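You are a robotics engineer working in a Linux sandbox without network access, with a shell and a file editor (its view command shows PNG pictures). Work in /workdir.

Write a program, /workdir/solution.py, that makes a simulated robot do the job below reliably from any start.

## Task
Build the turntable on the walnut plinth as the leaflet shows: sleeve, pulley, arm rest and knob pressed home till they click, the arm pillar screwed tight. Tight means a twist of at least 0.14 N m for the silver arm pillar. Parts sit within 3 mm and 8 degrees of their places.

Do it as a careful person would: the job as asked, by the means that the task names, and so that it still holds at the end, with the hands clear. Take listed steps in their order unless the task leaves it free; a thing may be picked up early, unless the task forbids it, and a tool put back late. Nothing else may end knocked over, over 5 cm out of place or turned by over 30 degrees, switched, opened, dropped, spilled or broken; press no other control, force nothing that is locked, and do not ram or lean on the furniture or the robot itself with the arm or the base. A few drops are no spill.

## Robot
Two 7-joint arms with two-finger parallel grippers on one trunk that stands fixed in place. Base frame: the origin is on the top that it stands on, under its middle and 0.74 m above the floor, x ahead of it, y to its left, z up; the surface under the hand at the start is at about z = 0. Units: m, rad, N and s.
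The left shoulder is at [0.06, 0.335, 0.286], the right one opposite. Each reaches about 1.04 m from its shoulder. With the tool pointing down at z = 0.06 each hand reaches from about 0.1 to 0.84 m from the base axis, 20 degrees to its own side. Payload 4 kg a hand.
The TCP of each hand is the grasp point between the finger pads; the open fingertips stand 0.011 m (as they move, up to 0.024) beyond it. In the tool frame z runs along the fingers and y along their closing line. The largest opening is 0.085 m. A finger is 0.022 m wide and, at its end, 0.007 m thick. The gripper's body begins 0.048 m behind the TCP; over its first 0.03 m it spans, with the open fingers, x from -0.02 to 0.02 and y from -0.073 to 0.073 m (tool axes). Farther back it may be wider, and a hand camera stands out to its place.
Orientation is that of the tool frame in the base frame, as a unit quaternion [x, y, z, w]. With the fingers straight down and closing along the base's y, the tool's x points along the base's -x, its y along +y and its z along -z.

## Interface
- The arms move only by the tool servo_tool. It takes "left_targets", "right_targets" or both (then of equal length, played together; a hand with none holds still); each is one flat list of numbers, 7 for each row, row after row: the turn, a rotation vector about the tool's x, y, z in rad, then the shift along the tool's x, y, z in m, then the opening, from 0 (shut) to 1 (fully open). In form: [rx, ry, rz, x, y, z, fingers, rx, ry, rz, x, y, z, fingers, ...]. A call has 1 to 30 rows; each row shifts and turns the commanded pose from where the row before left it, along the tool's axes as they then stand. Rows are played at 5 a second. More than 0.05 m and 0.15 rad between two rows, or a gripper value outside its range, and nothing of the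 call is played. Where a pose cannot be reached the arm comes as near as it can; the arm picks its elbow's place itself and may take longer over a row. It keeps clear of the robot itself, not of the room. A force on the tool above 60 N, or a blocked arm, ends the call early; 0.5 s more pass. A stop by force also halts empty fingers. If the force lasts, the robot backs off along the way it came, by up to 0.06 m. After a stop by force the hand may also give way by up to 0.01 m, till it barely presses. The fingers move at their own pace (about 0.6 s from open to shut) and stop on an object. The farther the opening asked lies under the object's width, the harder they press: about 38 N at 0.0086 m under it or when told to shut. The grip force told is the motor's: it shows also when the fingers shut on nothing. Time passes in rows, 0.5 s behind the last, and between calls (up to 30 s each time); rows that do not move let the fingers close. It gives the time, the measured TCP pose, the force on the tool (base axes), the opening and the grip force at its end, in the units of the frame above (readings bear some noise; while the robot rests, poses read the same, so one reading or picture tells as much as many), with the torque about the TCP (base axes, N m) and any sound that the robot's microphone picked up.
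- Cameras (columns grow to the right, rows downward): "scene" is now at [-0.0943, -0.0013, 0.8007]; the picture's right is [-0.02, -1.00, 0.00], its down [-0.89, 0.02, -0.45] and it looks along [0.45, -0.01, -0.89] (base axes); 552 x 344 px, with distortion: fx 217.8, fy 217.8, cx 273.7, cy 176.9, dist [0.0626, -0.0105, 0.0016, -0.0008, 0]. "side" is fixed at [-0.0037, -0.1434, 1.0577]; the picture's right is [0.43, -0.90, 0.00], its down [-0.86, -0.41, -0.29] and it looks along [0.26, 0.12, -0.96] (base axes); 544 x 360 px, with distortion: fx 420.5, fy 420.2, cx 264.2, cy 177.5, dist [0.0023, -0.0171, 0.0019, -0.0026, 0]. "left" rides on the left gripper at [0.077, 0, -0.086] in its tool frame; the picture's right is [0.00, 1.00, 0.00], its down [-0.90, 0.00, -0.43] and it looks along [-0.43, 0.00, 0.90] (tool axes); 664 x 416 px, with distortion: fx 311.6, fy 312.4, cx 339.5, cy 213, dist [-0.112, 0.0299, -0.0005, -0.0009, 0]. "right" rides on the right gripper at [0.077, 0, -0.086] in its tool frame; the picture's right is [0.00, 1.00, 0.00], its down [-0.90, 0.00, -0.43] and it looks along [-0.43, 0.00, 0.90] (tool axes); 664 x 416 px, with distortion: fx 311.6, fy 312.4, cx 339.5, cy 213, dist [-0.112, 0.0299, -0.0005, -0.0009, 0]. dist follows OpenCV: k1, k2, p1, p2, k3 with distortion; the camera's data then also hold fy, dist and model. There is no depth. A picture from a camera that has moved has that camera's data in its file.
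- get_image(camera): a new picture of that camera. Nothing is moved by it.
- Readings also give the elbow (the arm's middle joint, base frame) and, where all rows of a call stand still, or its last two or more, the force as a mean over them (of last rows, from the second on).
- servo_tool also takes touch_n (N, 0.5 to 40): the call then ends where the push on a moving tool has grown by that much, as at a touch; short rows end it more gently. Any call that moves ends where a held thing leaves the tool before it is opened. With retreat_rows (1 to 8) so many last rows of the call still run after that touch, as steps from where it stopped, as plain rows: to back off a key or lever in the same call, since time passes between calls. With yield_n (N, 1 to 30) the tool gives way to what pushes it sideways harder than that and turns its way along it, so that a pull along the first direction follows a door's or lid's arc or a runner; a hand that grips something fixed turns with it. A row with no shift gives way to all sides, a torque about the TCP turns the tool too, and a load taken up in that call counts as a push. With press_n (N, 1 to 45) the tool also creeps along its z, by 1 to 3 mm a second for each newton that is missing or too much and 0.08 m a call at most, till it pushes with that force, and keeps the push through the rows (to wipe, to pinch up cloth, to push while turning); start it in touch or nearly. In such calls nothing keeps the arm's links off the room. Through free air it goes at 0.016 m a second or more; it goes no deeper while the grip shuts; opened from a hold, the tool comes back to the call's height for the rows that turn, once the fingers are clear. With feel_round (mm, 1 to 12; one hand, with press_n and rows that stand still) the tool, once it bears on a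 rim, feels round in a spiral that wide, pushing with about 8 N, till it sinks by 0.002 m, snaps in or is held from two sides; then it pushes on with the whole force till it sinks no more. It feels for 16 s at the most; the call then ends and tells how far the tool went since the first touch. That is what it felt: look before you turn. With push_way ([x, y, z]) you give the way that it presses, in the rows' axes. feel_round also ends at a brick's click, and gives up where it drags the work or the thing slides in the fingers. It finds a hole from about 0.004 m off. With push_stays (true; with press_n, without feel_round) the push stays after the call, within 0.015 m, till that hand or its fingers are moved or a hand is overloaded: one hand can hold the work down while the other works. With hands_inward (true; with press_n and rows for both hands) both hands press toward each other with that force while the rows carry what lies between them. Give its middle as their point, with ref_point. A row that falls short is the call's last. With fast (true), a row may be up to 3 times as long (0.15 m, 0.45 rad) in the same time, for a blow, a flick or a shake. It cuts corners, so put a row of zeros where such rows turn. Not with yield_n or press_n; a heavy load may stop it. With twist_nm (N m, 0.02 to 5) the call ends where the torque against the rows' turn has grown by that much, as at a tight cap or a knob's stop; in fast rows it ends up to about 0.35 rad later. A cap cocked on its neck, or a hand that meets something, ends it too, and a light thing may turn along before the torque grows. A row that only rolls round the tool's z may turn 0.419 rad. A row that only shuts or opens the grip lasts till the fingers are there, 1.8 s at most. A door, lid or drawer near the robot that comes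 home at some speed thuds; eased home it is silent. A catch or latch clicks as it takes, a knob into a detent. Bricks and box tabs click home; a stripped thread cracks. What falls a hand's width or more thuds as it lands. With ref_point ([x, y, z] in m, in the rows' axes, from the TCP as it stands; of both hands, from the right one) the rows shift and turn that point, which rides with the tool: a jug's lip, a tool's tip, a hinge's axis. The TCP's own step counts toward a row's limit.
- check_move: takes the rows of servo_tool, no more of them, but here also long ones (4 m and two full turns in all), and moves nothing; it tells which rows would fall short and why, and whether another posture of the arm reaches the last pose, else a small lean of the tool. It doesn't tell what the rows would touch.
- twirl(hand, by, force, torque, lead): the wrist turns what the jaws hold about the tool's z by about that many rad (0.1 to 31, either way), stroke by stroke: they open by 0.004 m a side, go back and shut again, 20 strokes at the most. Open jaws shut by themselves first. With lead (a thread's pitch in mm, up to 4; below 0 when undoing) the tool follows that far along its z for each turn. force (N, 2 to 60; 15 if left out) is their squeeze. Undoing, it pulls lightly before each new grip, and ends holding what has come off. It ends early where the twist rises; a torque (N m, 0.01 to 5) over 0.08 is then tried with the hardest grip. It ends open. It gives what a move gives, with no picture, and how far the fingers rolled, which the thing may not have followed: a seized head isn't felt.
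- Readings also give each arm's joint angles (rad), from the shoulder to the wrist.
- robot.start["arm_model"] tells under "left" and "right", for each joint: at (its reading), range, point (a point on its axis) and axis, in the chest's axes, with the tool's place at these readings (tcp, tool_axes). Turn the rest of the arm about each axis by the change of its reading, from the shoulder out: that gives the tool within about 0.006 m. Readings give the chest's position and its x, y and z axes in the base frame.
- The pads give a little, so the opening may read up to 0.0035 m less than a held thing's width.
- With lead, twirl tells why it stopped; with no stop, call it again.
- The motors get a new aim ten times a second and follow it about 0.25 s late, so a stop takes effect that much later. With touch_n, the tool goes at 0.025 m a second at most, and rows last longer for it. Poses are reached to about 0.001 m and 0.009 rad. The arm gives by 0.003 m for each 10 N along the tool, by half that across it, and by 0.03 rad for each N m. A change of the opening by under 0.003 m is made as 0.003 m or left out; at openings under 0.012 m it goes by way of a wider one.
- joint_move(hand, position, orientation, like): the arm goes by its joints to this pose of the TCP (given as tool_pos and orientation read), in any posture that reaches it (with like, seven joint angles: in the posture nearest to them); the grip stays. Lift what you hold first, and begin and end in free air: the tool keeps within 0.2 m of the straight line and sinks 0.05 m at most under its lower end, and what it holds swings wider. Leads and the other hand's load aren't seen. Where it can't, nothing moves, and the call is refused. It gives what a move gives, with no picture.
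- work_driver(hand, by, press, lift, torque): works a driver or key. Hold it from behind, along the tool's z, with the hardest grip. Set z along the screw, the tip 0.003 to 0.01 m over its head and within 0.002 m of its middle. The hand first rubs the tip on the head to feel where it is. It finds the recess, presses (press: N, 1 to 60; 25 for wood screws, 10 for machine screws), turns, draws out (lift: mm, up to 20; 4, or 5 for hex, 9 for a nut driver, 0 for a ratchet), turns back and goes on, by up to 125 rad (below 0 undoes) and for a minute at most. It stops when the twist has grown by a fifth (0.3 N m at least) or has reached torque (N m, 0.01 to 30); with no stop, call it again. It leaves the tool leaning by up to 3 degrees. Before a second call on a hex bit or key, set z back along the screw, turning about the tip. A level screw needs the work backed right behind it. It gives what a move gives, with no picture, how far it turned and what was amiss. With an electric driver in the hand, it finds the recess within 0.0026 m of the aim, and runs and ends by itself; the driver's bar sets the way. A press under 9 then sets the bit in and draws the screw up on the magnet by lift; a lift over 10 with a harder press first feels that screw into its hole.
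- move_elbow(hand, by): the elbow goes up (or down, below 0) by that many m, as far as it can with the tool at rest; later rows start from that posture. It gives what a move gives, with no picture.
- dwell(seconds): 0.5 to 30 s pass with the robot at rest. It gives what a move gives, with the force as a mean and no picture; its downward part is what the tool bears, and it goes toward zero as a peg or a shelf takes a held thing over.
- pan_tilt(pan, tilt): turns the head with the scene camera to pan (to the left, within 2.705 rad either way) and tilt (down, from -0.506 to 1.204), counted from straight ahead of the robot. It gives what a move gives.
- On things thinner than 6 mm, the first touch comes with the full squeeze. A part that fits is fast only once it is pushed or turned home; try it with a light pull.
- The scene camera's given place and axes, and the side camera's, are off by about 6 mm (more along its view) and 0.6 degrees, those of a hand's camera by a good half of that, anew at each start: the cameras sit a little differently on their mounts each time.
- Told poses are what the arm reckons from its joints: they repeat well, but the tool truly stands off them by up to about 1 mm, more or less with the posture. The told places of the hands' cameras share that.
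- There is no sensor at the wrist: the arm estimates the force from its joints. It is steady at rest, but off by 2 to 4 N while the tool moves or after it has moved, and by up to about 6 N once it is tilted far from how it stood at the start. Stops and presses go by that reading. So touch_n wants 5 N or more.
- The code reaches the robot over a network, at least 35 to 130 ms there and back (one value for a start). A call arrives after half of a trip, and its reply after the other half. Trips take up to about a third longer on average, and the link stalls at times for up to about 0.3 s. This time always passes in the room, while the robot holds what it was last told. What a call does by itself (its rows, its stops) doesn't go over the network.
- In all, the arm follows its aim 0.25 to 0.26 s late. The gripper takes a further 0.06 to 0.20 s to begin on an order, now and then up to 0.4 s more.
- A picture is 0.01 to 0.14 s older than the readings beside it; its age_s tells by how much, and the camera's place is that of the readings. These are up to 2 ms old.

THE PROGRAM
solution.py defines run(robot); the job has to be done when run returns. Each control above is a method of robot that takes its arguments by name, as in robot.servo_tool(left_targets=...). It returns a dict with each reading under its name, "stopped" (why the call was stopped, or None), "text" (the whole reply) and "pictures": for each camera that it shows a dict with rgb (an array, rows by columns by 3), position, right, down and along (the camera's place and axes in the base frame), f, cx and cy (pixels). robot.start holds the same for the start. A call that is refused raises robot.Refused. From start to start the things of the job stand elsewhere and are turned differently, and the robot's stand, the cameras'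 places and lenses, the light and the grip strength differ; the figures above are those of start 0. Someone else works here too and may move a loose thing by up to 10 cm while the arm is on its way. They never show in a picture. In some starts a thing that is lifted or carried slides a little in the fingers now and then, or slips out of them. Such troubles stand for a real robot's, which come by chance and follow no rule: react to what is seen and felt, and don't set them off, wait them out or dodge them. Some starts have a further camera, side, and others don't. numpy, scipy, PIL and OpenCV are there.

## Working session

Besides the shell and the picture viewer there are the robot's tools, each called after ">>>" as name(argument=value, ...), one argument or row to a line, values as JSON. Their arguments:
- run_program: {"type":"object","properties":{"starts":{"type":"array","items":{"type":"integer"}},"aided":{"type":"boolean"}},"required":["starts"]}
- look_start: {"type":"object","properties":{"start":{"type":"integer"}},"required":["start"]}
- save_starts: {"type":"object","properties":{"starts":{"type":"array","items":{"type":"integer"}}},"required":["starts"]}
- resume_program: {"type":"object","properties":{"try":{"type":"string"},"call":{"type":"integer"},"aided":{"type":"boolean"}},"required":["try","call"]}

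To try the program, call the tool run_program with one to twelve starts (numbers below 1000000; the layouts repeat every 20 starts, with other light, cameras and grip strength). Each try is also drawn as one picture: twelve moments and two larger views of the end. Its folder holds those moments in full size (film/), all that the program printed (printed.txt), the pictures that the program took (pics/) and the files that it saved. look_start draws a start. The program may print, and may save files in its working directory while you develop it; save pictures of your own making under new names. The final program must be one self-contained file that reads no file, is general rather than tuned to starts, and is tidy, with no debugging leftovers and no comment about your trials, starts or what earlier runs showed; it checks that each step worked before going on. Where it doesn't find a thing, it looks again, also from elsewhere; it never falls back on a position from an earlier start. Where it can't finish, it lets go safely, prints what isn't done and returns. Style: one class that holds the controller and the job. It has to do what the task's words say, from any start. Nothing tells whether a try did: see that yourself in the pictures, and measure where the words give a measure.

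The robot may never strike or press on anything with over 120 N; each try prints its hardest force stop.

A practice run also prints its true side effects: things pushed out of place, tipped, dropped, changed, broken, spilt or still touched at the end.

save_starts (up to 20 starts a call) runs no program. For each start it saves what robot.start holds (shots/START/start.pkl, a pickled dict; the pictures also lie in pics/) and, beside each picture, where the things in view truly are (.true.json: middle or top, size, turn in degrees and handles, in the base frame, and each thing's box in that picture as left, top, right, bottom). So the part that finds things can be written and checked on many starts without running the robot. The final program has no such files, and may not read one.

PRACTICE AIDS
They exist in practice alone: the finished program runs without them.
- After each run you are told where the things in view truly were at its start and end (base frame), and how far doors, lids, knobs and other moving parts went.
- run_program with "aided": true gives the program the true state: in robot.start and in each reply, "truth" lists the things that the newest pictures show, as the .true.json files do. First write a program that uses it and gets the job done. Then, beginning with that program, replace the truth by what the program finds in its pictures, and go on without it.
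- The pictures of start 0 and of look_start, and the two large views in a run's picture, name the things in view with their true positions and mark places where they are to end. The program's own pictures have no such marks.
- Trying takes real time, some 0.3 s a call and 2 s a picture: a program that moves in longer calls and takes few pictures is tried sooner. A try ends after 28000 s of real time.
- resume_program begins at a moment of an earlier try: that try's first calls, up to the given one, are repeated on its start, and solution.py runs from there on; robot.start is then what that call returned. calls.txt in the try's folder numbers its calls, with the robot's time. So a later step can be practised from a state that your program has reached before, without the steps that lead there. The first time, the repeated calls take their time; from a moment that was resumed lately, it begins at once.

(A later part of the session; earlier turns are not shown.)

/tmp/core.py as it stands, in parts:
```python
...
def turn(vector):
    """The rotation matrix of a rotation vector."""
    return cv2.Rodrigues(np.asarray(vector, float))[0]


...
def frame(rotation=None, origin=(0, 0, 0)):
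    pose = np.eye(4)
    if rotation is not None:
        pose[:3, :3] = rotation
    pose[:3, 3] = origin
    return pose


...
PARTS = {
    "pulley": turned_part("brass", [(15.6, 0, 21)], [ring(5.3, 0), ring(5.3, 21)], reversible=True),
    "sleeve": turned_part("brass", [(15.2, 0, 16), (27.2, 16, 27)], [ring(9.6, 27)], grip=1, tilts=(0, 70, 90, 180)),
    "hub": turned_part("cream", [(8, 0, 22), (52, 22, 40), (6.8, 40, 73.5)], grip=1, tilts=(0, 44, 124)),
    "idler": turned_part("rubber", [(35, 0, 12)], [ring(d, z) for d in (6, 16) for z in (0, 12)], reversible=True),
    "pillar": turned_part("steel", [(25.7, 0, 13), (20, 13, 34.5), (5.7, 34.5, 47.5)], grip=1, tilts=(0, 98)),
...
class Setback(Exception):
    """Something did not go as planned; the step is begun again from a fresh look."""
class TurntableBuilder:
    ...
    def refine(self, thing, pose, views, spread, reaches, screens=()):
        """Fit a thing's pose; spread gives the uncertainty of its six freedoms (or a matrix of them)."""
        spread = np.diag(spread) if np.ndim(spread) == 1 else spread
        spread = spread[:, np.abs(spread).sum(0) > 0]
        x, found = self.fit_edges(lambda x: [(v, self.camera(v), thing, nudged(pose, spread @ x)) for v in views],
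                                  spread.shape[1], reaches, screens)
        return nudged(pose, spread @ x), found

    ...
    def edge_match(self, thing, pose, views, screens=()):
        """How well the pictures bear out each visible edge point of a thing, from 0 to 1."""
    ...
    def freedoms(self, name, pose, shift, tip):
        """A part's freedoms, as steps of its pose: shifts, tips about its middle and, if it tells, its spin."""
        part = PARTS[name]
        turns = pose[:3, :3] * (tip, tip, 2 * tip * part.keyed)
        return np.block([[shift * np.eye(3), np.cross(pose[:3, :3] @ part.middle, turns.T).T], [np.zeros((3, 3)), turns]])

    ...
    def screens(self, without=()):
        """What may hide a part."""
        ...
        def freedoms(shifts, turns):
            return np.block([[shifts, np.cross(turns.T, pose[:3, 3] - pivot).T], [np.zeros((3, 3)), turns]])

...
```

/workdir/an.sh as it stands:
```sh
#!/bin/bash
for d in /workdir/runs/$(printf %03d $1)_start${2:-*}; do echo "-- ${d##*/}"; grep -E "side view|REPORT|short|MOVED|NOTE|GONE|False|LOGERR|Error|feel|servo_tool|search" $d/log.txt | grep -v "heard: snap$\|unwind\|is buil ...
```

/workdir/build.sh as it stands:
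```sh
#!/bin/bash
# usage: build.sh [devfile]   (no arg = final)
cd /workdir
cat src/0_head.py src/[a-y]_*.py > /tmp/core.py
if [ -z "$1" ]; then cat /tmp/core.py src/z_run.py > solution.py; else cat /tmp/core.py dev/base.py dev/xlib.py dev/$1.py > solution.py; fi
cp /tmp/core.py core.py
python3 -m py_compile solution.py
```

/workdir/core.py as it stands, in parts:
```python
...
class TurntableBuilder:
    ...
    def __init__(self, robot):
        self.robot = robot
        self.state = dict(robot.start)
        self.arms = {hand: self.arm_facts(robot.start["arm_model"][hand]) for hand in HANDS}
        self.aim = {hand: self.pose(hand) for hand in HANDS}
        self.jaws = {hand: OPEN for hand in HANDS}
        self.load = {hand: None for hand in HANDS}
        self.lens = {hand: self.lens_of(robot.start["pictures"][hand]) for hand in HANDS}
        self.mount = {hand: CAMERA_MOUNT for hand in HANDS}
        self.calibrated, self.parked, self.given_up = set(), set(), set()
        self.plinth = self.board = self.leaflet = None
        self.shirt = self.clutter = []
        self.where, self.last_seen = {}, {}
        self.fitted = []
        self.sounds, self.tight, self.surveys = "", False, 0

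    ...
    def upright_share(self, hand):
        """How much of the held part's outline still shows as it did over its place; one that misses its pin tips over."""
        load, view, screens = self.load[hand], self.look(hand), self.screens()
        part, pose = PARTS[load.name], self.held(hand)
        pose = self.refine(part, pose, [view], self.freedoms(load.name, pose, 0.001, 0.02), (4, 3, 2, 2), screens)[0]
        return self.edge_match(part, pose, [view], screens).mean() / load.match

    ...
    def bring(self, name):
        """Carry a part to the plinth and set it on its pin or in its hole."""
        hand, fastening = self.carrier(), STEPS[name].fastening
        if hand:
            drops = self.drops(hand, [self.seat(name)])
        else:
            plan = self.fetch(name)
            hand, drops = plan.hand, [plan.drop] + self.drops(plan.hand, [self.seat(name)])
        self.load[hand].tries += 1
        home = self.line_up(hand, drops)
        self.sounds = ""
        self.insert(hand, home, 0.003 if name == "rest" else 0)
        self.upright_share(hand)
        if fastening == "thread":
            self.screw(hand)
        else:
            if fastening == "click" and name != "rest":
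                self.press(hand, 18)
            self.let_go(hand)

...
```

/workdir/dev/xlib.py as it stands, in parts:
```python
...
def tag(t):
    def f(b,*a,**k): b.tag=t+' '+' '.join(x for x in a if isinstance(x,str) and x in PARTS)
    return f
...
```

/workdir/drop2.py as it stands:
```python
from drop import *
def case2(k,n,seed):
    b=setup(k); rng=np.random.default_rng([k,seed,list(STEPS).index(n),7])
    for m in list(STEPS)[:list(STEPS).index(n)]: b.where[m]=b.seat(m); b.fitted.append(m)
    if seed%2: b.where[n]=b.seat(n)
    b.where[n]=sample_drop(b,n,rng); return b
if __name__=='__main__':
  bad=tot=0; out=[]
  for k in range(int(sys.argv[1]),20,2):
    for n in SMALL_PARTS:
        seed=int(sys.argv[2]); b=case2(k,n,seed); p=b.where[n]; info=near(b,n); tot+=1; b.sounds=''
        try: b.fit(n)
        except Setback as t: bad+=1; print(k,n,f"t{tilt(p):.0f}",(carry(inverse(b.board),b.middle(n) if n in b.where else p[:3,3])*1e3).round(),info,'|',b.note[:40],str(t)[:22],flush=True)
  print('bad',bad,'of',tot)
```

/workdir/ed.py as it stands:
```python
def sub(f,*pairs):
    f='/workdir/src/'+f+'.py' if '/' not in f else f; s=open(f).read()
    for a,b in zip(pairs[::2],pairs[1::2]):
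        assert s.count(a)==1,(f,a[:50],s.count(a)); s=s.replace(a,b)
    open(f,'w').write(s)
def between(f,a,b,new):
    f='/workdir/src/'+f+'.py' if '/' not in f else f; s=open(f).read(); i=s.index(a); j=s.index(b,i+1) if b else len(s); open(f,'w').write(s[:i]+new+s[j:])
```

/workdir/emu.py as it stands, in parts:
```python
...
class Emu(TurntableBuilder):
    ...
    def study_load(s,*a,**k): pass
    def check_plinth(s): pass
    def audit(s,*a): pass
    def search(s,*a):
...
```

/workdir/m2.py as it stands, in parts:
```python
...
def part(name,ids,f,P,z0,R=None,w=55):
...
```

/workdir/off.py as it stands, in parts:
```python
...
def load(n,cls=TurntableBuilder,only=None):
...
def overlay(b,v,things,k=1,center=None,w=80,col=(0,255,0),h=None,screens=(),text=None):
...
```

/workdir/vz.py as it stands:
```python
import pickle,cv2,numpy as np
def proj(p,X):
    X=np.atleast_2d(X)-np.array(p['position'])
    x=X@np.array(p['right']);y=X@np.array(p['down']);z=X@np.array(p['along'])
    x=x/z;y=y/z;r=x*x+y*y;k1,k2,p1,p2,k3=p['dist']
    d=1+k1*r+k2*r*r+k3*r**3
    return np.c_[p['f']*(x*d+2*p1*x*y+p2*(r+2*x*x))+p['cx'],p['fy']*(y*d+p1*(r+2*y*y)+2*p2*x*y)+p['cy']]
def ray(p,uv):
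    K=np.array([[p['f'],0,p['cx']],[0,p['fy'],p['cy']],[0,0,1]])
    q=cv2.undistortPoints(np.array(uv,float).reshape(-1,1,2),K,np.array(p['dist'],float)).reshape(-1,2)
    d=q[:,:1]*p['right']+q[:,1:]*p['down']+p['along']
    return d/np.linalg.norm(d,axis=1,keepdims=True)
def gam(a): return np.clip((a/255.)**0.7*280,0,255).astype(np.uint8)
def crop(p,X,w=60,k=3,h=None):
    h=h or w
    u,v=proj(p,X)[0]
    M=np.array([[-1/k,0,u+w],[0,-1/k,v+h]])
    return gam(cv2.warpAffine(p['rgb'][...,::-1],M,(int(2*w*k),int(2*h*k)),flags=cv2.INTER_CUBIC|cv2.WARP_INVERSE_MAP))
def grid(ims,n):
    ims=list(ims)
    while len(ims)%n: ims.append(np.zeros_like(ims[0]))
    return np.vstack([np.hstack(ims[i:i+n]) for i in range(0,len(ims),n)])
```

```bash
cd /workdir; grep -v unwind runs/030_start99/log.txt | sed -E 's/stopped in row [0-9]+ \((left|right) hand\): //; s/ +/ /g; s/\[ /[/g; s/^\[[0-9]+ [0-9]+s /[/' | cut -c1-170
```

```text
[v0] == OFF (0, 0)
[v2] inspect counterweight 1.56 err[0. 0. 0.] tilt0/0
[v2] plan counterweight 6 l4.4/30>30 [5.8 -0. 23. ] 41
[v3] there counterweight True 1.53 
[v3] gripped l [-252. -174.1 0. ] F [-0.9, -1.3, 2.5] w 0.026 
[v4] drift [-0.6 -0.2 1.3] 0.58
[v4] inhand [0.1 -0.1 -0.2] [0. 0.9 -0. ] 0.56 err[0.4 0.1 0.3] tilt1/0
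[v4] MOVED tonearm [1. 1. 4.] 4
[v4] lower25.8/6 l [87.5 -112.8 91.3] F [-0.4, -0.1, 3.6] w 0.026 touch
[v5] upright counterweight 0.56 0.56 err[0.7 0.3 0.3] tilt0/4
[v5] counterweight [86.88 -113.05 97. ] z[90. 104.] tilt4 yaw-36.0 | tonearm [2.88 -111.06 101. ] z[83. 119.] tilt4 yaw-91.0
[v5] MOVED tonearm [-1. -1. -4.] 0
[v5] == OFF (1.5, 0)
[v6] drift [0.3 0.4 0.8] 0.56
[v7] side view True
[v7] drift [-0.7 0.2 0.4] 0.81
[v7] inhand [0.4 -0.1 -0.5] [0.1 3.2 -0.1] 0.45 err[0.3 0.1 0.2] tilt3/3
[v7] MOVED tonearm [0. 1. 2.] 2
[v7] lower25.8/6 l [86.9 -112.7 92.1] F [1.0, 0.9, 2.1] w 0.026 touch
[v8] upright counterweight 1.07 0.47 err[0. 0.3 0.1] tilt0/2
[v8] counterweight [86.88 -113.05 98. ] z[91. 104.] tilt2 yaw-36.0 | tonearm [1.88 -111.06 99. ] z[84. 115.] tilt2 yaw-91.0
[v8] MOVED tonearm [0. -1. -2.] 0
[v8] == OFF (-1.5, 0)
[v9] drift [-0.3 0. 1.2] 0.56
[v9] inhand [0.3 0.1 -0.3] [0. 2.2 -0. ] 0.55 err[-0. 0.1 0.6] tilt2/2
[v9] lower24.9/6 l [87.9 -112.9 92.9] F [-0.5, 0.3, 3.1] w 0.026 touch
[v10] upright counterweight 0.92 0.55 err[0. -0.8 0.9] tilt0/1
[v10] counterweight [87.88 -112.05 98. ] z[92. 104.] tilt1 yaw-36.0 | tonearm [2.88 -111.06 97. ] z[85. 109.] tilt0 yaw-91.0
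[v10] == OFF (0, 1.5)
[v11] drift [-0.5 -0.2 1.2] 0.59
[v11] inhand [0.2 -0. -0.2] [-0. 0.8 0. ] 0.59 err[-0.8 -0.4 0.5] tilt1/0
[v11] lower25.6/6 l [86.7 -111.2 92.7] F [-0.4, -0.9, 3.5] w 0.026 touch
[v12] upright counterweight 0.79 0.59 err[-0.2 -0.1 0.7] tilt0/1
[v12] counterweight [86.88 -111.05 98. ] z[92. 104.] tilt1 yaw-35.0 | tonearm [1.88 -112.06 98. ] z[85. 111.] tilt1 yaw-89.0
[v12] == OFF (2.2, 0)
[v13] drift [0. 0.7 1.4] 0.46
[v13] inhand [0.3 -0. -0.3] [0. 1.6 -0.1] 0.6 err[-0.5 0.2 0.8] tilt2/1
[v13] MOVED tonearm [0. 0. 2.] 2
[v13] lower25.5/6 l [86.4 -112. 92.9] F [4.4, -0.5, 3.3] w 0.026 touch
[v14] upright counterweight 0.59 0.6 err[-0.5 0.1 0.9] tilt0/5
[v14] counterweight [86.88 -112.05 98. ] z[91. 106.] tilt5 yaw-36.0 | tonearm [1.88 -112.06 99. ] z[84. 113.] tilt2 yaw-90.0
[v14] MOVED tonearm [-1. 1. 35.] 2
[v14] == OFF (-2.2, 0)
[v14] MOVED tonearm [2. 0. 2.] 2
[v15] drift [-0.3 -0.4 1.1] 0.45
[v16] side view True
[v16] drift [-0.3 0.5 0.8] 0.78
[v16] inhand [0.2 -0.6 -0.2] [0.2 4.1 -0.3] 0.25 err[-0.5 -1.2 0.6] tilt4/3
[v16] MOVED tonearm [1. 1. -5.] 5
[v17] drift [-0.1 -0.3 1.3] 0.43
[v17] inhand [-0.1 0.5 0.1] [0. -0.3 -0. ] 0.36 err[0.1 -0.1 0.7] tilt0/1
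[v17] MOVED tonearm [1. 0. -22.] 3
[v17] MOVED tonearm [-1. -4. -11.] 1
[v17] lower26.0/6 l [87.8 -112.7 92.5] F [0.1, -0.5, 3.4] w 0.026 touch
[v18] upright counterweight 1.38 0.36 err[-0. -0.6 0.5] tilt0/1
[v18] counterweight [87.88 -112.05 98. ] z[92. 104.] tilt1 yaw-36.0 | tonearm [2.88 -112.06 98. ] z[85. 112.] tilt1 yaw-90.0
[v18] == OFF (0, -2.2)
[v19] drift [-0.2 0. 1.3] 0.54
[v19] inhand [0.2 0.1 -0.3] [-0. 1. 0.1] 0.57 err[-0.6 -0.1 0.5] tilt1/1
[v19] MOVED tonearm [0. 0. 5.] 4
[v19] lower25.8/6 l [87.5 -115.7 108.6] F [0.4, -0.7, 4.1] w 0.026 touch
[v19] MOVED tonearm [-1. 0. -2.] 4
[v19] lower20.8/8 l [87.6 -115. 108.1] F [0.3, -0.1, 3.3] w 0.026 touch
[v19] servo_tool l [87.3 -113.8 91.6] F [-0.3, 0.4, 3.4] w 0.026 the left tool went since the first touch: [-0.0004, 0.0004, -0.0149] | it sank and bears again, or is hel
[v19] MOVED tonearm [1. 1. 2.] 5
[v19] lower3.8/8 l [87.4 -113.7 91.4] F [-0.1, 0.2, 3.3] w 0.026 
[v20] upright counterweight 0.76 0.57 err[-0.4 0.3 0.4] tilt0/4
[v20] counterweight [87.88 -114.05 97. ] z[90. 104.] tilt4 yaw-35.0 | tonearm [2.88 -110.06 102. ] z[83. 122.] tilt5 yaw-92.0
[v20] MOVED tonearm [-1. -2. -5.] 0
[v20] == OFF (3, 0)
[v21] drift [0.1 -0.1 1.2] 0.52
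[v22] side view True
[v22] drift [-0.2 0.9 -0.1] 0.83
[v22] inhand [0. -0.2 -0.5] [0.1 2.3 -0.1] 0.17 err[-0.2 -0.1 0.5] tilt2/4
[v22] lower25.3/6 l [85.6 -112.9 108.4] F [2.3, -1.2, 2.5] w 0.026 touch
[v22] MOVED tonearm [0. 1. 3.] 3
[v22] lower22.7/8 l [86.5 -112.1 92.4] F [3.3, -0.6, 3.8] w 0.026 touch
[v23] upright counterweight 0.79 0.47 err[-0.3 -0.1 0.4] tilt0/5
[v23] counterweight [86.88 -112.05 98. ] z[90. 105.] tilt5 yaw-34.0 | tonearm [1.88 -111.06 100. ] z[84. 116.] tilt3 yaw-90.0
[v23] MOVED tonearm [0. -2. 30.] 4
[v23] == OFF (1.2, 0)
[v23] MOVED tonearm [1. 1. 2.] 4
[v24] drift [-0.1 -0.3 1.5] 0.45
[v24] inhand [0.1 0.2 -0.1] [0. 0.3 -0. ] 0.42 err[-0.6 -0.1 1.1] tilt0/0
[v24] MOVED tonearm [-1. -1. -22.] 4
[v24] MOVED tonearm [1. 1. -1.] 4
[v24] MOVED tonearm [-1. 0. -11.] 1
[v24] lower24.7/6 l [86.6 -112.5 92.4] F [0.2, 0.1, 2.8] w 0.0256 touch
[v25] upright counterweight 1.39 0.42 err[-0.3 -0.5 0.4] tilt0/1
[v25] counterweight [86.88 -112.05 98. ] z[92. 104.] tilt1 yaw-33.0 | tonearm [1.88 -112.06 98. ] z[85. 111.] tilt1 yaw-90.0
[v25] == OFF (0, 0)
[v26] drift [-0.6 -0.4 1. ] 0.53
[v26] inhand [-0. -0. -0.1] [-0. 0.2 0. ] 0.55 err[-0.7 -0.1 0.4] tilt1/1
[v26] lower25.6/6 l [86.7 -113.4 92.4] F [1.0, 0.4, 4.2] w 0.0256 touch
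[v27] upright counterweight 1.06 0.55 err[-1.2 -0.3 0.4] tilt0/1
[v27] counterweight [87.88 -113.05 98. ] z[92. 104.] tilt1 yaw-33.0 | tonearm [1.88 -112.06 98. ] z[85. 112.] tilt1 yaw-91.0
[v27] real 220
```

```bash
cd /workdir; export OMP_NUM_THREADS=1 OPENBLAS_NUM_THREADS=1; cat > t31.py <<'E'
from off import *
b,V=load((30,99))
n='counterweight'; part=PARTS[n]; S=b.screens()
ims=[]
for v in V:
    if not v.tag.startswith('seated'): continue
    c=np.array(v.truth[n]['centre']); p0=frame(None,c-part.middle); y=v.tool[:3,1]; out=[]
    for tip in (0,15,-15,30,-30,50,-50,90):
        R=turn(np.radians(tip)*y); p=frame(R,c-R@part.middle)
        for sh in (0.001,):
            q=b.refine(part,p,[v],b.freedoms(n,p,sh,0.02 if tip else 0.05),(4,3,2,2),S)[0]
            out.append(b.edge_match(part,q,[v],S).mean())
    print(v.id,np.array(out))
    ims.append(overlay(b,v,[],3,c,50))
cv2.imwrite('v/a.png',grid(ims,5))
E
python3 t31.py
```

```text
4 [0.45 0.14 0.11 0.13 0.14 0.24 0.11 0.08]
7 [0.53 0.15 0.15 0.2  0.09 0.18 0.13 0.11]
9 [0.51 0.14 0.19 0.27 0.09 0.14 0.07 0.13]
11 [0.49 0.11 0.15 0.29 0.08 0.16 0.16 0.14]
13 [0.51 0.25 0.16 0.28 0.13 0.08 0.25 0.07]
17 [0.51 0.2  0.14 0.24 0.14 0.13 0.17 0.14]
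19 [0.54 0.24 0.15 0.13 0.12 0.12 0.16 0.07]
22 [0.45 0.31 0.13 0.16 0.13 0.15 0.19 0.04]
24 [0.59 0.24 0.14 0.12 0.13 0.26 0.11 0.07]
26 [0.57 0.25 0.12 0.16 0.15 0.23 0.07 0.03]
```

View /workdir/v/a.png

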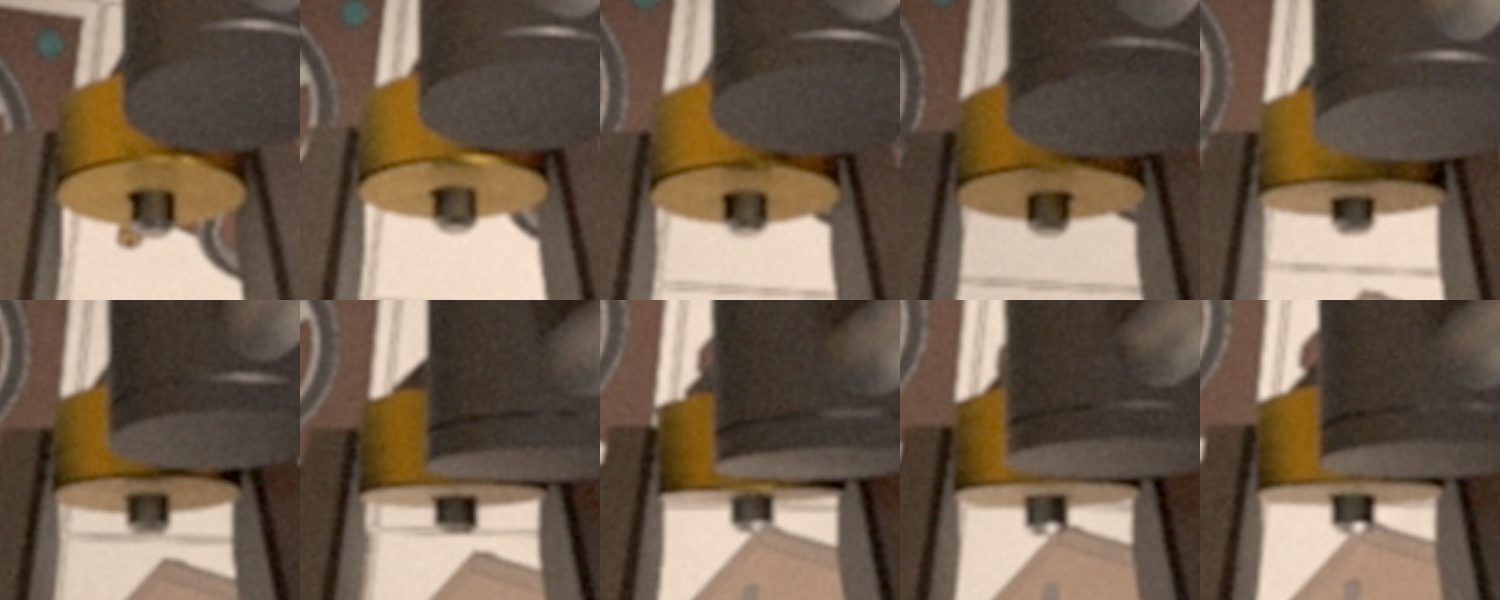

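```bash
cd /workdir; export OMP_NUM_THREADS=1 OPENBLAS_NUM_THREADS=1; cat > e1.py <<'E'
from ed import *
sub('g_hands','''self.freedoms(load.name, pose, 0.001, 0.02), (4''','''self.freedoms(load.name, pose, 0.001, 0.05), (4''')
sub('i_job','''        self.upright_share(hand)
''','''        if name not in self.doubted and self.upright_share(hand) < 0.45:
            self.doubted.add(name)
            raise Setback(f"the {name} has tipped in the fingers")
''')
sub('c_move','''self.calibrated, self.parked, self.given_up = set(), set(), set()''','''self.calibrated, self.parked, self.given_up, self.doubted = set(), set(), set(), set()''')
sub('/workdir/emu.py','''    def check_plinth(s): pass''','''    def check_plinth(s): pass
    def upright_share(s,h): return 1''')
E
python3 e1.py; ./build.sh a1; for s in 2 4; do (timeout 280 python3 drop2.py 0 $s > d0_$s.txt) & (timeout 280 python3 drop2.py 1 $s > d1_$s.txt); wait; done; cat d0_2.txt d1_2.txt d0_4.txt d1_4.txt
```

```text
2 knob t0 [-395. -173.    9.] robot11 |  no hand can bring the 
8 weight t90 [ 328. -235.   21.] leaf16 |  no hand can bring the 
10 counterweight t0 [-47.   3.  57.] deck-0 platt17 hub21 |  no hand can bring the 
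bad 3 of 100
11 pulley t90 [ 147. -158.    8.] leaf-0 adapt22 board6 |  no hand can bring the 
bad 1 of 100
10 adapter t0 [-232. -491.    5.]  |  no hand can bring the 
12 weight t180 [ -92. -316.   37.]  |  r9.5 the right hand finds n
bad 2 of 100
1 rest t90 [-128. -428.    8.] colla24 board-0 |  no hand can bring the 
9 rest t90 [ 202. -222.    8.] leaf12 |  no hand can bring the 
bad 2 of 100
```

>>> run_program(
  starts=[96,81,85,97,93,95],
  aided=true,
)

```text
start 96: the program ran to its end; ended at 909 s after 573 calls; force stops 0; side effects: none; picture: runs/031_start96/film.png
truly, at the start (base frame, m): walnut plinth middle [0.347, -0.27, 0.042], turned -90.0 degrees; rubber idler wheel middle [0.191, -0.731, 0.006], turned -131.0 degrees; brass counterweight middle [0.344, -0.526, 0.015], turned -148.0 degrees; yellow singles adapter middle [0.029, -0.555, 0.005], turned 97.0 degrees; black record weight middle [0.442, -0.653, 0.023], turned 88.0 degrees; cream drive hub middle [0.466, -0.545, 0.038], turned -33.0 degrees; spoked platter middle [0.335, 0.03, 0.022], turned -90.0 degrees; tonearm middle [0.349, -0.465, 0.033], turned -90.0 degrees; brass bearing sleeve middle [0.131, -0.237, 0.014], turned -177.0 degrees; brass motor pulley middle [0.51, -0.566, 0.008], turned 32.0 degrees; black arm rest middle [0.232, -0.584, 0.017], turned -89.0 degrees; teal speed knob middle [0.051, -0.435, 0.009], turned -65.0 degrees; silver arm pillar middle [0.3, -0.59, 0.033], turned -90.0 degrees; yellow t-shirt middle [0.384, -0.8, 0.035], its own corners (two of the hem, then the upper outer ends) [[0.303, -0.795, 0.002], [0.379, -0.777, 0.001], [0.4, -0.898, 0.001], [0.323, -0.727, 0.003]], the middle of its top edge [0.476, -0.853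, 0.002], 17% lying open; turntable leaflet middle [0.599, -0.287, 0.133], turned -87.0 degrees; turntable project board middle [0.335, -0.27, 0.017], turned -90.0 degrees
truly, at the end (base frame, m): walnut plinth middle [0.347, -0.27, 0.042], turned -90.0 degrees; rubber idler wheel middle [0.382, -0.207, 0.068], turned -41.0 degrees; brass counterweight middle [0.435, -0.382, 0.098], turned -118.0 degrees; yellow singles adapter middle [0.356, -0.243, 0.095], turned -143.0 degrees; black record weight middle [0.356, -0.243, 0.114], turned 148.0 degrees; cream drive hub middle [0.355, -0.243, 0.077], turned 43.0 degrees; spoked platter middle [0.356, -0.243, 0.085], turned -90.0 degrees; tonearm middle [0.349, -0.382, 0.097], turned -90.0 degrees; brass bearing sleeve middle [0.355, -0.243, 0.049], turned 114.0 degrees; brass motor pulley middle [0.398, -0.186, 0.062], turned 9.0 degrees; black arm rest middle [0.317, -0.382, 0.07], turned 90.0 degrees; teal speed knob middle [0.267, -0.15, 0.06], turned 70.0 degrees; silver arm pillar middle [0.405, -0.382, 0.075], turned -46.0 degrees; green shorts middle [0.364, 0.264, 0.033], its own corners (two of the hem, then the upper outer ends) [[0.354, 0.218, 0.001], [0.484, 0.227, 0.001], [0.483, 0.332, 0.006], [0.334, 0.357, 0.002]], the middle of its top edge [0.44, 0.284, 0.001], 18% lying open
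truly, parts that move: filament dryer power switch slides from 0 (shut) to 14 (open) mm: 0 at the start, 0 to 0 on the way, 0 at the end; filament printer start key slides from 0 (shut) to 3 (open) mm: -0 at the start, -0 to -0 on the way, -0 at the end; filament printer bed slides from 0 (shut) to 130 (open) mm: 0 at the start, 0 to 0 on the way, 0 at the end; filament printer power switch slides from 0 (shut) to 14 (open) mm: 0 at the start, 0 to 0 on the way, 0 at the end
The turntable is built.

start 81: the program ran to its end; ended at 1042 s after 595 calls; force stops 0; side effects: none; picture: runs/031_start81/film.png
truly, at the start (base frame, m): walnut plinth middle [0.297, -0.02, 0.042], turned -90.0 degrees; rubber idler wheel middle [0.025, -0.447, 0.006], turned -13.0 degrees; brass counterweight middle [0.313, -0.259, 0.015], turned -43.0 degrees; yellow singles adapter middle [0.395, -0.228, 0.014], turned -33.0 degrees; black record weight middle [0.32, -0.405, 0.023], turned -90.0 degrees; cream drive hub middle [0.45, -0.341, 0.037], turned -141.0 degrees; spoked platter middle [0.285, 0.28, 0.022], turned -90.0 degrees; tonearm middle [0.299, -0.215, 0.033], turned -90.0 degrees; brass bearing sleeve middle [0.155, -0.311, 0.023], turned 100.0 degrees; brass motor pulley middle [0.373, -0.429, 0.017], turned -114.0 degrees; teal speed knob middle [0.125, -0.206, 0.012], turned 93.0 degrees; silver arm pillar middle [0.25, -0.34, 0.033], turned -90.0 degrees; turntable leaflet middle [0.544, -0.007, 0.133], turned -91.0 degrees; yellow t-shirt middle [0.334, -0.55, 0.035], its own corners (two of the hem, then the upper outer ends) [[0.253, -0.545, 0.002], [0.329, -0.527, 0.001], [0.35, -0.648, 0.001], [0.273, -0.477, 0.003]], the middle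 of its top edge [0.426, -0.603, 0.002], 17% lying open; ten millimeter bolt middle [0.763, -0.001, 0.088], turned 70.0 degrees; ball bearing middle [0.76, -0.12, 0.085], turned 0.0 degrees
truly, at the end (base frame, m): walnut plinth middle [0.297, -0.02, 0.042], turned -90.0 degrees; rubber idler wheel middle [0.332, 0.042, 0.068], turned 136.0 degrees; brass counterweight middle [0.383, -0.132, 0.098], turned -22.0 degrees; yellow singles adapter middle [0.305, 0.007, 0.095], turned -39.0 degrees; black record weight middle [0.305, 0.007, 0.114], turned -27.0 degrees; cream drive hub middle [0.305, 0.007, 0.077], turned -80.0 degrees; spoked platter middle [0.305, 0.008, 0.085], turned -90.0 degrees; tonearm middle [0.299, -0.131, 0.097], turned -90.0 degrees; brass bearing sleeve middle [0.305, 0.007, 0.049], turned 115.0 degrees; brass motor pulley middle [0.348, 0.064, 0.062], turned -151.0 degrees; black arm rest middle [0.267, -0.132, 0.07], turned 90.0 degrees; teal speed knob middle [0.217, 0.1, 0.06], turned 91.0 degrees; silver arm pillar middle [0.355, -0.132, 0.075], turned -75.0 degrees; green shorts middle [0.314, 0.514, 0.033], its own corners (two of the hem, then the upper outer ends) [[0.304, 0.468, 0.001], [0.434, 0.477, 0.001], [0.433, 0.582, 0.006], [0.284, 0.607, 0.002]], the middle of its top edge [0.39, 0.534, 0.001], 18% lying open; yellow t-shirt middle [0.334, -0.55, 0.035], its own corners (two of the hem, then the upper outer ends) [[0.253, -0.545, 0.002], [0.329, -0.527, 0.001], [0.35, -0.648, 0.001], [0.273, -0.477, 0.003]], the middle of its top edge [0.426, -0.603, 0.002], 17% lying open
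truly, parts that move: filament printer power switch slides from 0 (shut) to 14 (open) mm: 0 at the start, 0 to 0 on the way, 0 at the end; filament printer start key slides from 0 (shut) to 3 (open) mm: -0 at the start, -0 to -0 on the way, -0 at the end; filament printer bed slides from 0 (shut) to 130 (open) mm: 0 at the start, 0 to 0 on the way, 0 at the end
Setback: the weight slipped out of the fingers.
The turntable is built.

start 85: the program ran to its end; ended at 991 s after 596 calls; force stops 0; side effects: none; picture: runs/031_start85/film.png
truly, at the start (base frame, m): walnut plinth middle [0.347, 0.03, 0.042], turned -90.0 degrees; rubber idler wheel middle [0.158, -0.438, 0.006], turned 36.0 degrees; brass counterweight middle [0.275, -0.226, 0.015], turned -98.0 degrees; yellow singles adapter middle [0.548, -0.233, 0.005], turned -91.0 degrees; black record weight middle [0.456, -0.351, 0.023], turned 8.0 degrees; cream drive hub middle [0.164, -0.339, 0.037], turned 131.0 degrees; spoked platter middle [0.335, 0.33, 0.022], turned -90.0 degrees; tonearm middle [0.349, -0.165, 0.033], turned -90.0 degrees; brass bearing sleeve middle [0.169, -0.17, 0.014], turned -46.0 degrees; brass motor pulley middle [0.274, -0.385, 0.017], turned -21.0 degrees; black arm rest middle [0.293, -0.333, 0.017], turned 50.0 degrees; teal speed knob middle [0.181, -0.232, 0.012], turned -83.0 degrees; silver arm pillar middle [0.3, -0.29, 0.033], turned -90.0 degrees; turntable leaflet middle [0.605, 0.038, 0.133], turned -86.0 degrees; turntable project board middle [0.335, 0.03, 0.017], turned -90.0 degrees; yellow t-shirt middle [0.384, -0.5, 0.035], its own corners (two of the hem, then the upper outer ends) [[0.303, -0.495, 0.002], [0.379, -0.477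, 0.001], [0.4, -0.598, 0.001], [0.323, -0.427, 0.003]], the middle of its top edge [0.476, -0.553, 0.002], 17% lying open
truly, at the end (base frame, m): walnut plinth middle [0.347, 0.03, 0.042], turned -90.0 degrees; rubber idler wheel middle [0.382, 0.093, 0.068], turned 50.0 degrees; brass counterweight middle [0.434, -0.083, 0.098], turned -84.0 degrees; yellow singles adapter middle [0.355, 0.057, 0.095], turned -45.0 degrees; black record weight middle [0.355, 0.057, 0.114], turned 68.0 degrees; cream drive hub middle [0.355, 0.057, 0.077], turned 176.0 degrees; spoked platter middle [0.356, 0.058, 0.085], turned -87.0 degrees; tonearm middle [0.349, -0.082, 0.097], turned -91.0 degrees; brass bearing sleeve middle [0.355, 0.057, 0.049], turned -12.0 degrees; brass motor pulley middle [0.398, 0.114, 0.062], turned 170.0 degrees; black arm rest middle [0.317, -0.082, 0.07], turned -90.0 degrees; teal speed knob middle [0.267, 0.15, 0.06], turned 51.0 degrees; silver arm pillar middle [0.405, -0.082, 0.075], turned -75.0 degrees; green shorts middle [0.364, 0.564, 0.033], its own corners (two of the hem, then the upper outer ends) [[0.354, 0.518, 0.001], [0.484, 0.527, 0.001], [0.483, 0.632, 0.006], [0.334, 0.657, 0.002]], the middle of its top edge [0.44, 0.584, 0.001], 18% lying open; yellow t-shirt middle [0.384, -0.5, 0.035], its own corners (two of the hem, then the upper outer ends) [[0.303, -0.495, 0.002], [0.379, -0.477, 0.001], [0.4, -0.598, 0.001], [0.323, -0.427, 0.003]], the middle of its top edge [0.476, -0.553, 0.002], 17% lying open
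truly, parts that move: filament printer start key slides from 0 (shut) to 3 (open) mm: -0 at the start, -0 to -0 on the way, -0 at the end; filament printer power switch slides from 0 (shut) to 14 (open) mm: 0 at the start, 0 to 0 on the way, 0 at the end; filament printer bed slides from 0 (shut) to 130 (open) mm: 0 at the start, 0 to 0 on the way, 0 at the end
Setback: the knob has tipped in the fingers.
The turntable is built.

start 97: the program ran to its end; ended at 1237 s after 703 calls; force stops 0; side effects: none; picture: runs/031_start97/film.png
truly, at the start (base frame, m): walnut plinth middle [0.347, 0.03, 0.042], turned -90.0 degrees; rubber idler wheel middle [0.394, -0.351, 0.015], turned 10.0 degrees; brass counterweight middle [0.124, -0.128, 0.006], turned 92.0 degrees; yellow singles adapter middle [0.496, -0.384, 0.005], turned 96.0 degrees; black record weight middle [0.117, -0.415, 0.014], turned -89.0 degrees; cream drive hub middle [0.501, -0.281, 0.037], turned 119.0 degrees; spoked platter middle [0.335, 0.33, 0.022], turned -90.0 degrees; tonearm middle [0.349, -0.165, 0.033], turned -90.0 degrees; brass bearing sleeve middle [0.181, -0.211, 0.014], turned 85.0 degrees; brass motor pulley middle [0.4, -0.405, 0.012], turned 9.0 degrees; black arm rest middle [0.361, -0.292, 0.017], turned -50.0 degrees; teal speed knob middle [0.208, -0.154, 0.018], turned 149.0 degrees; silver arm pillar middle [0.3, -0.29, 0.033], turned -90.0 degrees; turntable leaflet middle [0.607, 0.02, 0.133], turned -87.0 degrees; yellow t-shirt middle [0.384, -0.5, 0.035], its own corners (two of the hem, then the upper outer ends) [[0.303, -0.495, 0.002], [0.379, -0.477, 0.001], [0.4, -0.598, 0.001], [0.323, -0.427, 0.003]], the middle of its top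 edge [0.476, -0.553, 0.002], 17% lying open; ball bearing middle [0.81, -0.07, 0.085], turned 0.0 degrees
truly, at the end (base frame, m): walnut plinth middle [0.347, 0.03, 0.042], turned -90.0 degrees; rubber idler wheel middle [0.382, 0.093, 0.068], turned 72.0 degrees; brass counterweight middle [0.434, -0.082, 0.098], turned 121.0 degrees; yellow singles adapter middle [0.356, 0.057, 0.095], turned 154.0 degrees; black record weight middle [0.356, 0.057, 0.114], turned 144.0 degrees; cream drive hub middle [0.356, 0.057, 0.077], turned 164.0 degrees; spoked platter middle [0.355, 0.057, 0.085], turned -90.0 degrees; tonearm middle [0.349, -0.081, 0.097], turned -91.0 degrees; brass bearing sleeve middle [0.355, 0.057, 0.049], turned 135.0 degrees; brass motor pulley middle [0.398, 0.114, 0.062], turned -1.0 degrees; black arm rest middle [0.317, -0.082, 0.07], turned -90.0 degrees; teal speed knob middle [0.267, 0.15, 0.06], turned -180.0 degrees; silver arm pillar middle [0.405, -0.082, 0.075], turned -74.0 degrees; green shorts middle [0.364, 0.564, 0.033], its own corners (two of the hem, then the upper outer ends) [[0.354, 0.518, 0.001], [0.484, 0.527, 0.001], [0.483, 0.632, 0.006], [0.334, 0.657, 0.002]], the middle of its top edge [0.44, 0.584, 0.001], 18% lying open; yellow t-shirt middle [0.384, -0.5, 0.035], its own corners (two of the hem, then the upper outer ends) [[0.303, -0.495, 0.002], [0.379, -0.477, 0.001], [0.4, -0.598, 0.001], [0.323, -0.427, 0.003]], the middle of its top edge [0.476, -0.553, 0.002], 17% lying open
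truly, parts that move: filament printer bed slides from 0 (shut) to 130 (open) mm: 0 at the start, 0 to 0 on the way, 0 at the end; filament printer start key slides from 0 (shut) to 3 (open) mm: -0 at the start, -0 to -0 on the way, -0 at the end
Setback: no hand can bring the pulley to its place.
Setback: the sleeve slipped out of the fingers.
Setback: the rest is no longer where it was.
Setback: the rest is no longer where it was.
The turntable is built.

start 93: the program ran to its end; ended at 864 s after 510 calls; force stops 0; side effects: none; picture: runs/031_start93/film.png
truly, at the start (base frame, m): walnut plinth middle [0.347, 0.03, 0.042], turned -90.0 degrees; rubber idler wheel middle [0.534, -0.242, 0.006], turned -117.0 degrees; brass counterweight middle [0.37, -0.225, 0.015], turned -90.0 degrees; yellow singles adapter middle [0.626, -0.267, 0.005], turned -47.0 degrees; black record weight middle [0.364, -0.323, 0.023], turned -15.0 degrees; cream drive hub middle [0.424, -0.237, 0.038], turned 2.0 degrees; spoked platter middle [0.335, 0.33, 0.022], turned -90.0 degrees; tonearm middle [0.349, -0.165, 0.033], turned -90.0 degrees; brass bearing sleeve middle [0.201, -0.03, 0.023], turned -51.0 degrees; brass motor pulley middle [0.169, -0.278, 0.008], turned 135.0 degrees; black arm rest middle [0.163, -0.376, 0.008], turned 116.0 degrees; teal speed knob middle [0.166, -0.13, 0.009], turned 142.0 degrees; silver arm pillar middle [0.3, -0.29, 0.033], turned -90.0 degrees; turntable leaflet middle [0.604, 0.052, 0.133], turned -89.0 degrees; yellow t-shirt middle [0.384, -0.5, 0.035], its own corners (two of the hem, then the upper outer ends) [[0.303, -0.495, 0.002], [0.379, -0.477, 0.001], [0.4, -0.598, 0.001], [0.323, -0.427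, 0.003]], the middle of its top edge [0.476, -0.553, 0.002], 17% lying open; turntable project board middle [0.335, 0.03, 0.017], turned -90.0 degrees
truly, at the end (base frame, m): walnut plinth middle [0.347, 0.03, 0.042], turned -90.0 degrees; rubber idler wheel middle [0.382, 0.092, 0.068], turned -73.0 degrees; brass counterweight middle [0.433, -0.083, 0.098], turned -75.0 degrees; yellow singles adapter middle [0.356, 0.057, 0.095], turned -2.0 degrees; black record weight middle [0.356, 0.057, 0.114], turned 30.0 degrees; cream drive hub middle [0.355, 0.056, 0.077], turned -31.0 degrees; spoked platter middle [0.356, 0.057, 0.085], turned -90.0 degrees; tonearm middle [0.348, -0.082, 0.097], turned -90.0 degrees; brass bearing sleeve middle [0.355, 0.057, 0.049], turned -21.0 degrees; brass motor pulley middle [0.398, 0.114, 0.062], turned 20.0 degrees; black arm rest middle [0.317, -0.082, 0.07], turned 90.0 degrees; teal speed knob middle [0.267, 0.15, 0.06], turned 143.0 degrees; silver arm pillar middle [0.405, -0.082, 0.075], turned -75.0 degrees; green shorts middle [0.364, 0.564, 0.033], its own corners (two of the hem, then the upper outer ends) [[0.354, 0.518, 0.001], [0.484, 0.527, 0.001], [0.483, 0.632, 0.006], [0.334, 0.657, 0.002]], the middle of its top edge [0.44, 0.584, 0.001], 18% lying open; yellow t-shirt middle [0.384, -0.5, 0.035], its own corners (two of the hem, then the upper outer ends) [[0.303, -0.495, 0.002], [0.379, -0.477, 0.001], [0.4, -0.598, 0.001], [0.323, -0.427, 0.003]], the middle of its top edge [0.476, -0.553, 0.002], 17% lying open
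truly, parts that move: filament printer bed slides from 0 (shut) to 130 (open) mm: 0 at the start, 0 to 0 on the way, 0 at the end; filament printer print head slides from 0 (shut) to 200 (open) mm: 0 at the start, 0 to 0 on the way, 0 at the end
The turntable is built.

start 95: the program ran to its end; ended at 934 s after 551 calls; force stops 0; side effects: none; picture: runs/031_start95/film.png
truly, at the start (base frame, m): walnut plinth middle [0.347, -0.07, 0.042], turned -90.0 degrees; rubber idler wheel middle [0.396, -0.396, 0.015], turned 117.0 degrees; brass counterweight middle [0.37, -0.325, 0.015], turned -90.0 degrees; yellow singles adapter middle [0.479, -0.32, 0.012], turned -66.0 degrees; black record weight middle [0.086, -0.448, 0.014], turned -172.0 degrees; cream drive hub middle [0.549, -0.403, 0.023], turned -107.0 degrees; spoked platter middle [0.335, 0.23, 0.022], turned -90.0 degrees; tonearm middle [0.349, -0.265, 0.033], turned -90.0 degrees; brass bearing sleeve middle [0.214, -0.306, 0.023], turned 170.0 degrees; brass motor pulley middle [0.182, -0.384, 0.008], turned 5.0 degrees; black arm rest middle [0.449, -0.475, 0.017], turned -124.0 degrees; teal speed knob middle [0.085, -0.242, 0.009], turned -175.0 degrees; silver arm pillar middle [0.3, -0.39, 0.033], turned -90.0 degrees; turntable leaflet middle [0.598, -0.064, 0.133], turned -91.0 degrees; yellow t-shirt middle [0.384, -0.6, 0.035], its own corners (two of the hem, then the upper outer ends) [[0.303, -0.595, 0.002], [0.379, -0.577, 0.001], [0.4, -0.698, 0.001], [0.323, -0.527, 0.003]], the middle of its top edge [0.476, -0.653, 0.002], 17% lying open; turntable project board middle [0.335, -0.07, 0.017], turned -90.0 degrees
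truly, at the end (base frame, m): walnut plinth middle [0.347, -0.07, 0.042], turned -90.0 degrees; rubber idler wheel middle [0.382, -0.007, 0.068], turned 178.0 degrees; brass counterweight middle [0.435, -0.182, 0.098], turned -75.0 degrees; yellow singles adapter middle [0.356, -0.043, 0.095], turned -5.0 degrees; black record weight middle [0.356, -0.043, 0.114], turned 8.0 degrees; cream drive hub middle [0.356, -0.043, 0.077], turned 117.0 degrees; spoked platter middle [0.356, -0.043, 0.085], turned -90.0 degrees; tonearm middle [0.349, -0.182, 0.097], turned -90.0 degrees; brass bearing sleeve middle [0.355, -0.043, 0.049], turned -159.0 degrees; brass motor pulley middle [0.398, 0.014, 0.062], turned 63.0 degrees; black arm rest middle [0.317, -0.182, 0.07], turned 90.0 degrees; teal speed knob middle [0.267, 0.05, 0.06], turned 171.0 degrees; silver arm pillar middle [0.405, -0.182, 0.075], turned -150.0 degrees; yellow t-shirt middle [0.384, -0.6, 0.035], its own corners (two of the hem, then the upper outer ends) [[0.303, -0.595, 0.002], [0.379, -0.577, 0.001], [0.4, -0.698, 0.001], [0.323, -0.527, 0.003]], the middle of its top edge [0.476, -0.653, 0.002], 17% lying open; green shorts middle [0.364, 0.464, 0.033], its own corners (two of the hem, then the upper outer ends) [[0.354, 0.418, 0.001], [0.484, 0.427, 0.001], [0.483, 0.532, 0.006], [0.334, 0.557, 0.002]], the middle of its top edge [0.44, 0.484, 0.001], 18% lying open
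truly, parts that move: filament printer bed slides from 0 (shut) to 130 (open) mm: 0 at the start, 0 to 0 on the way, 0 at the end
The turntable is built.
```

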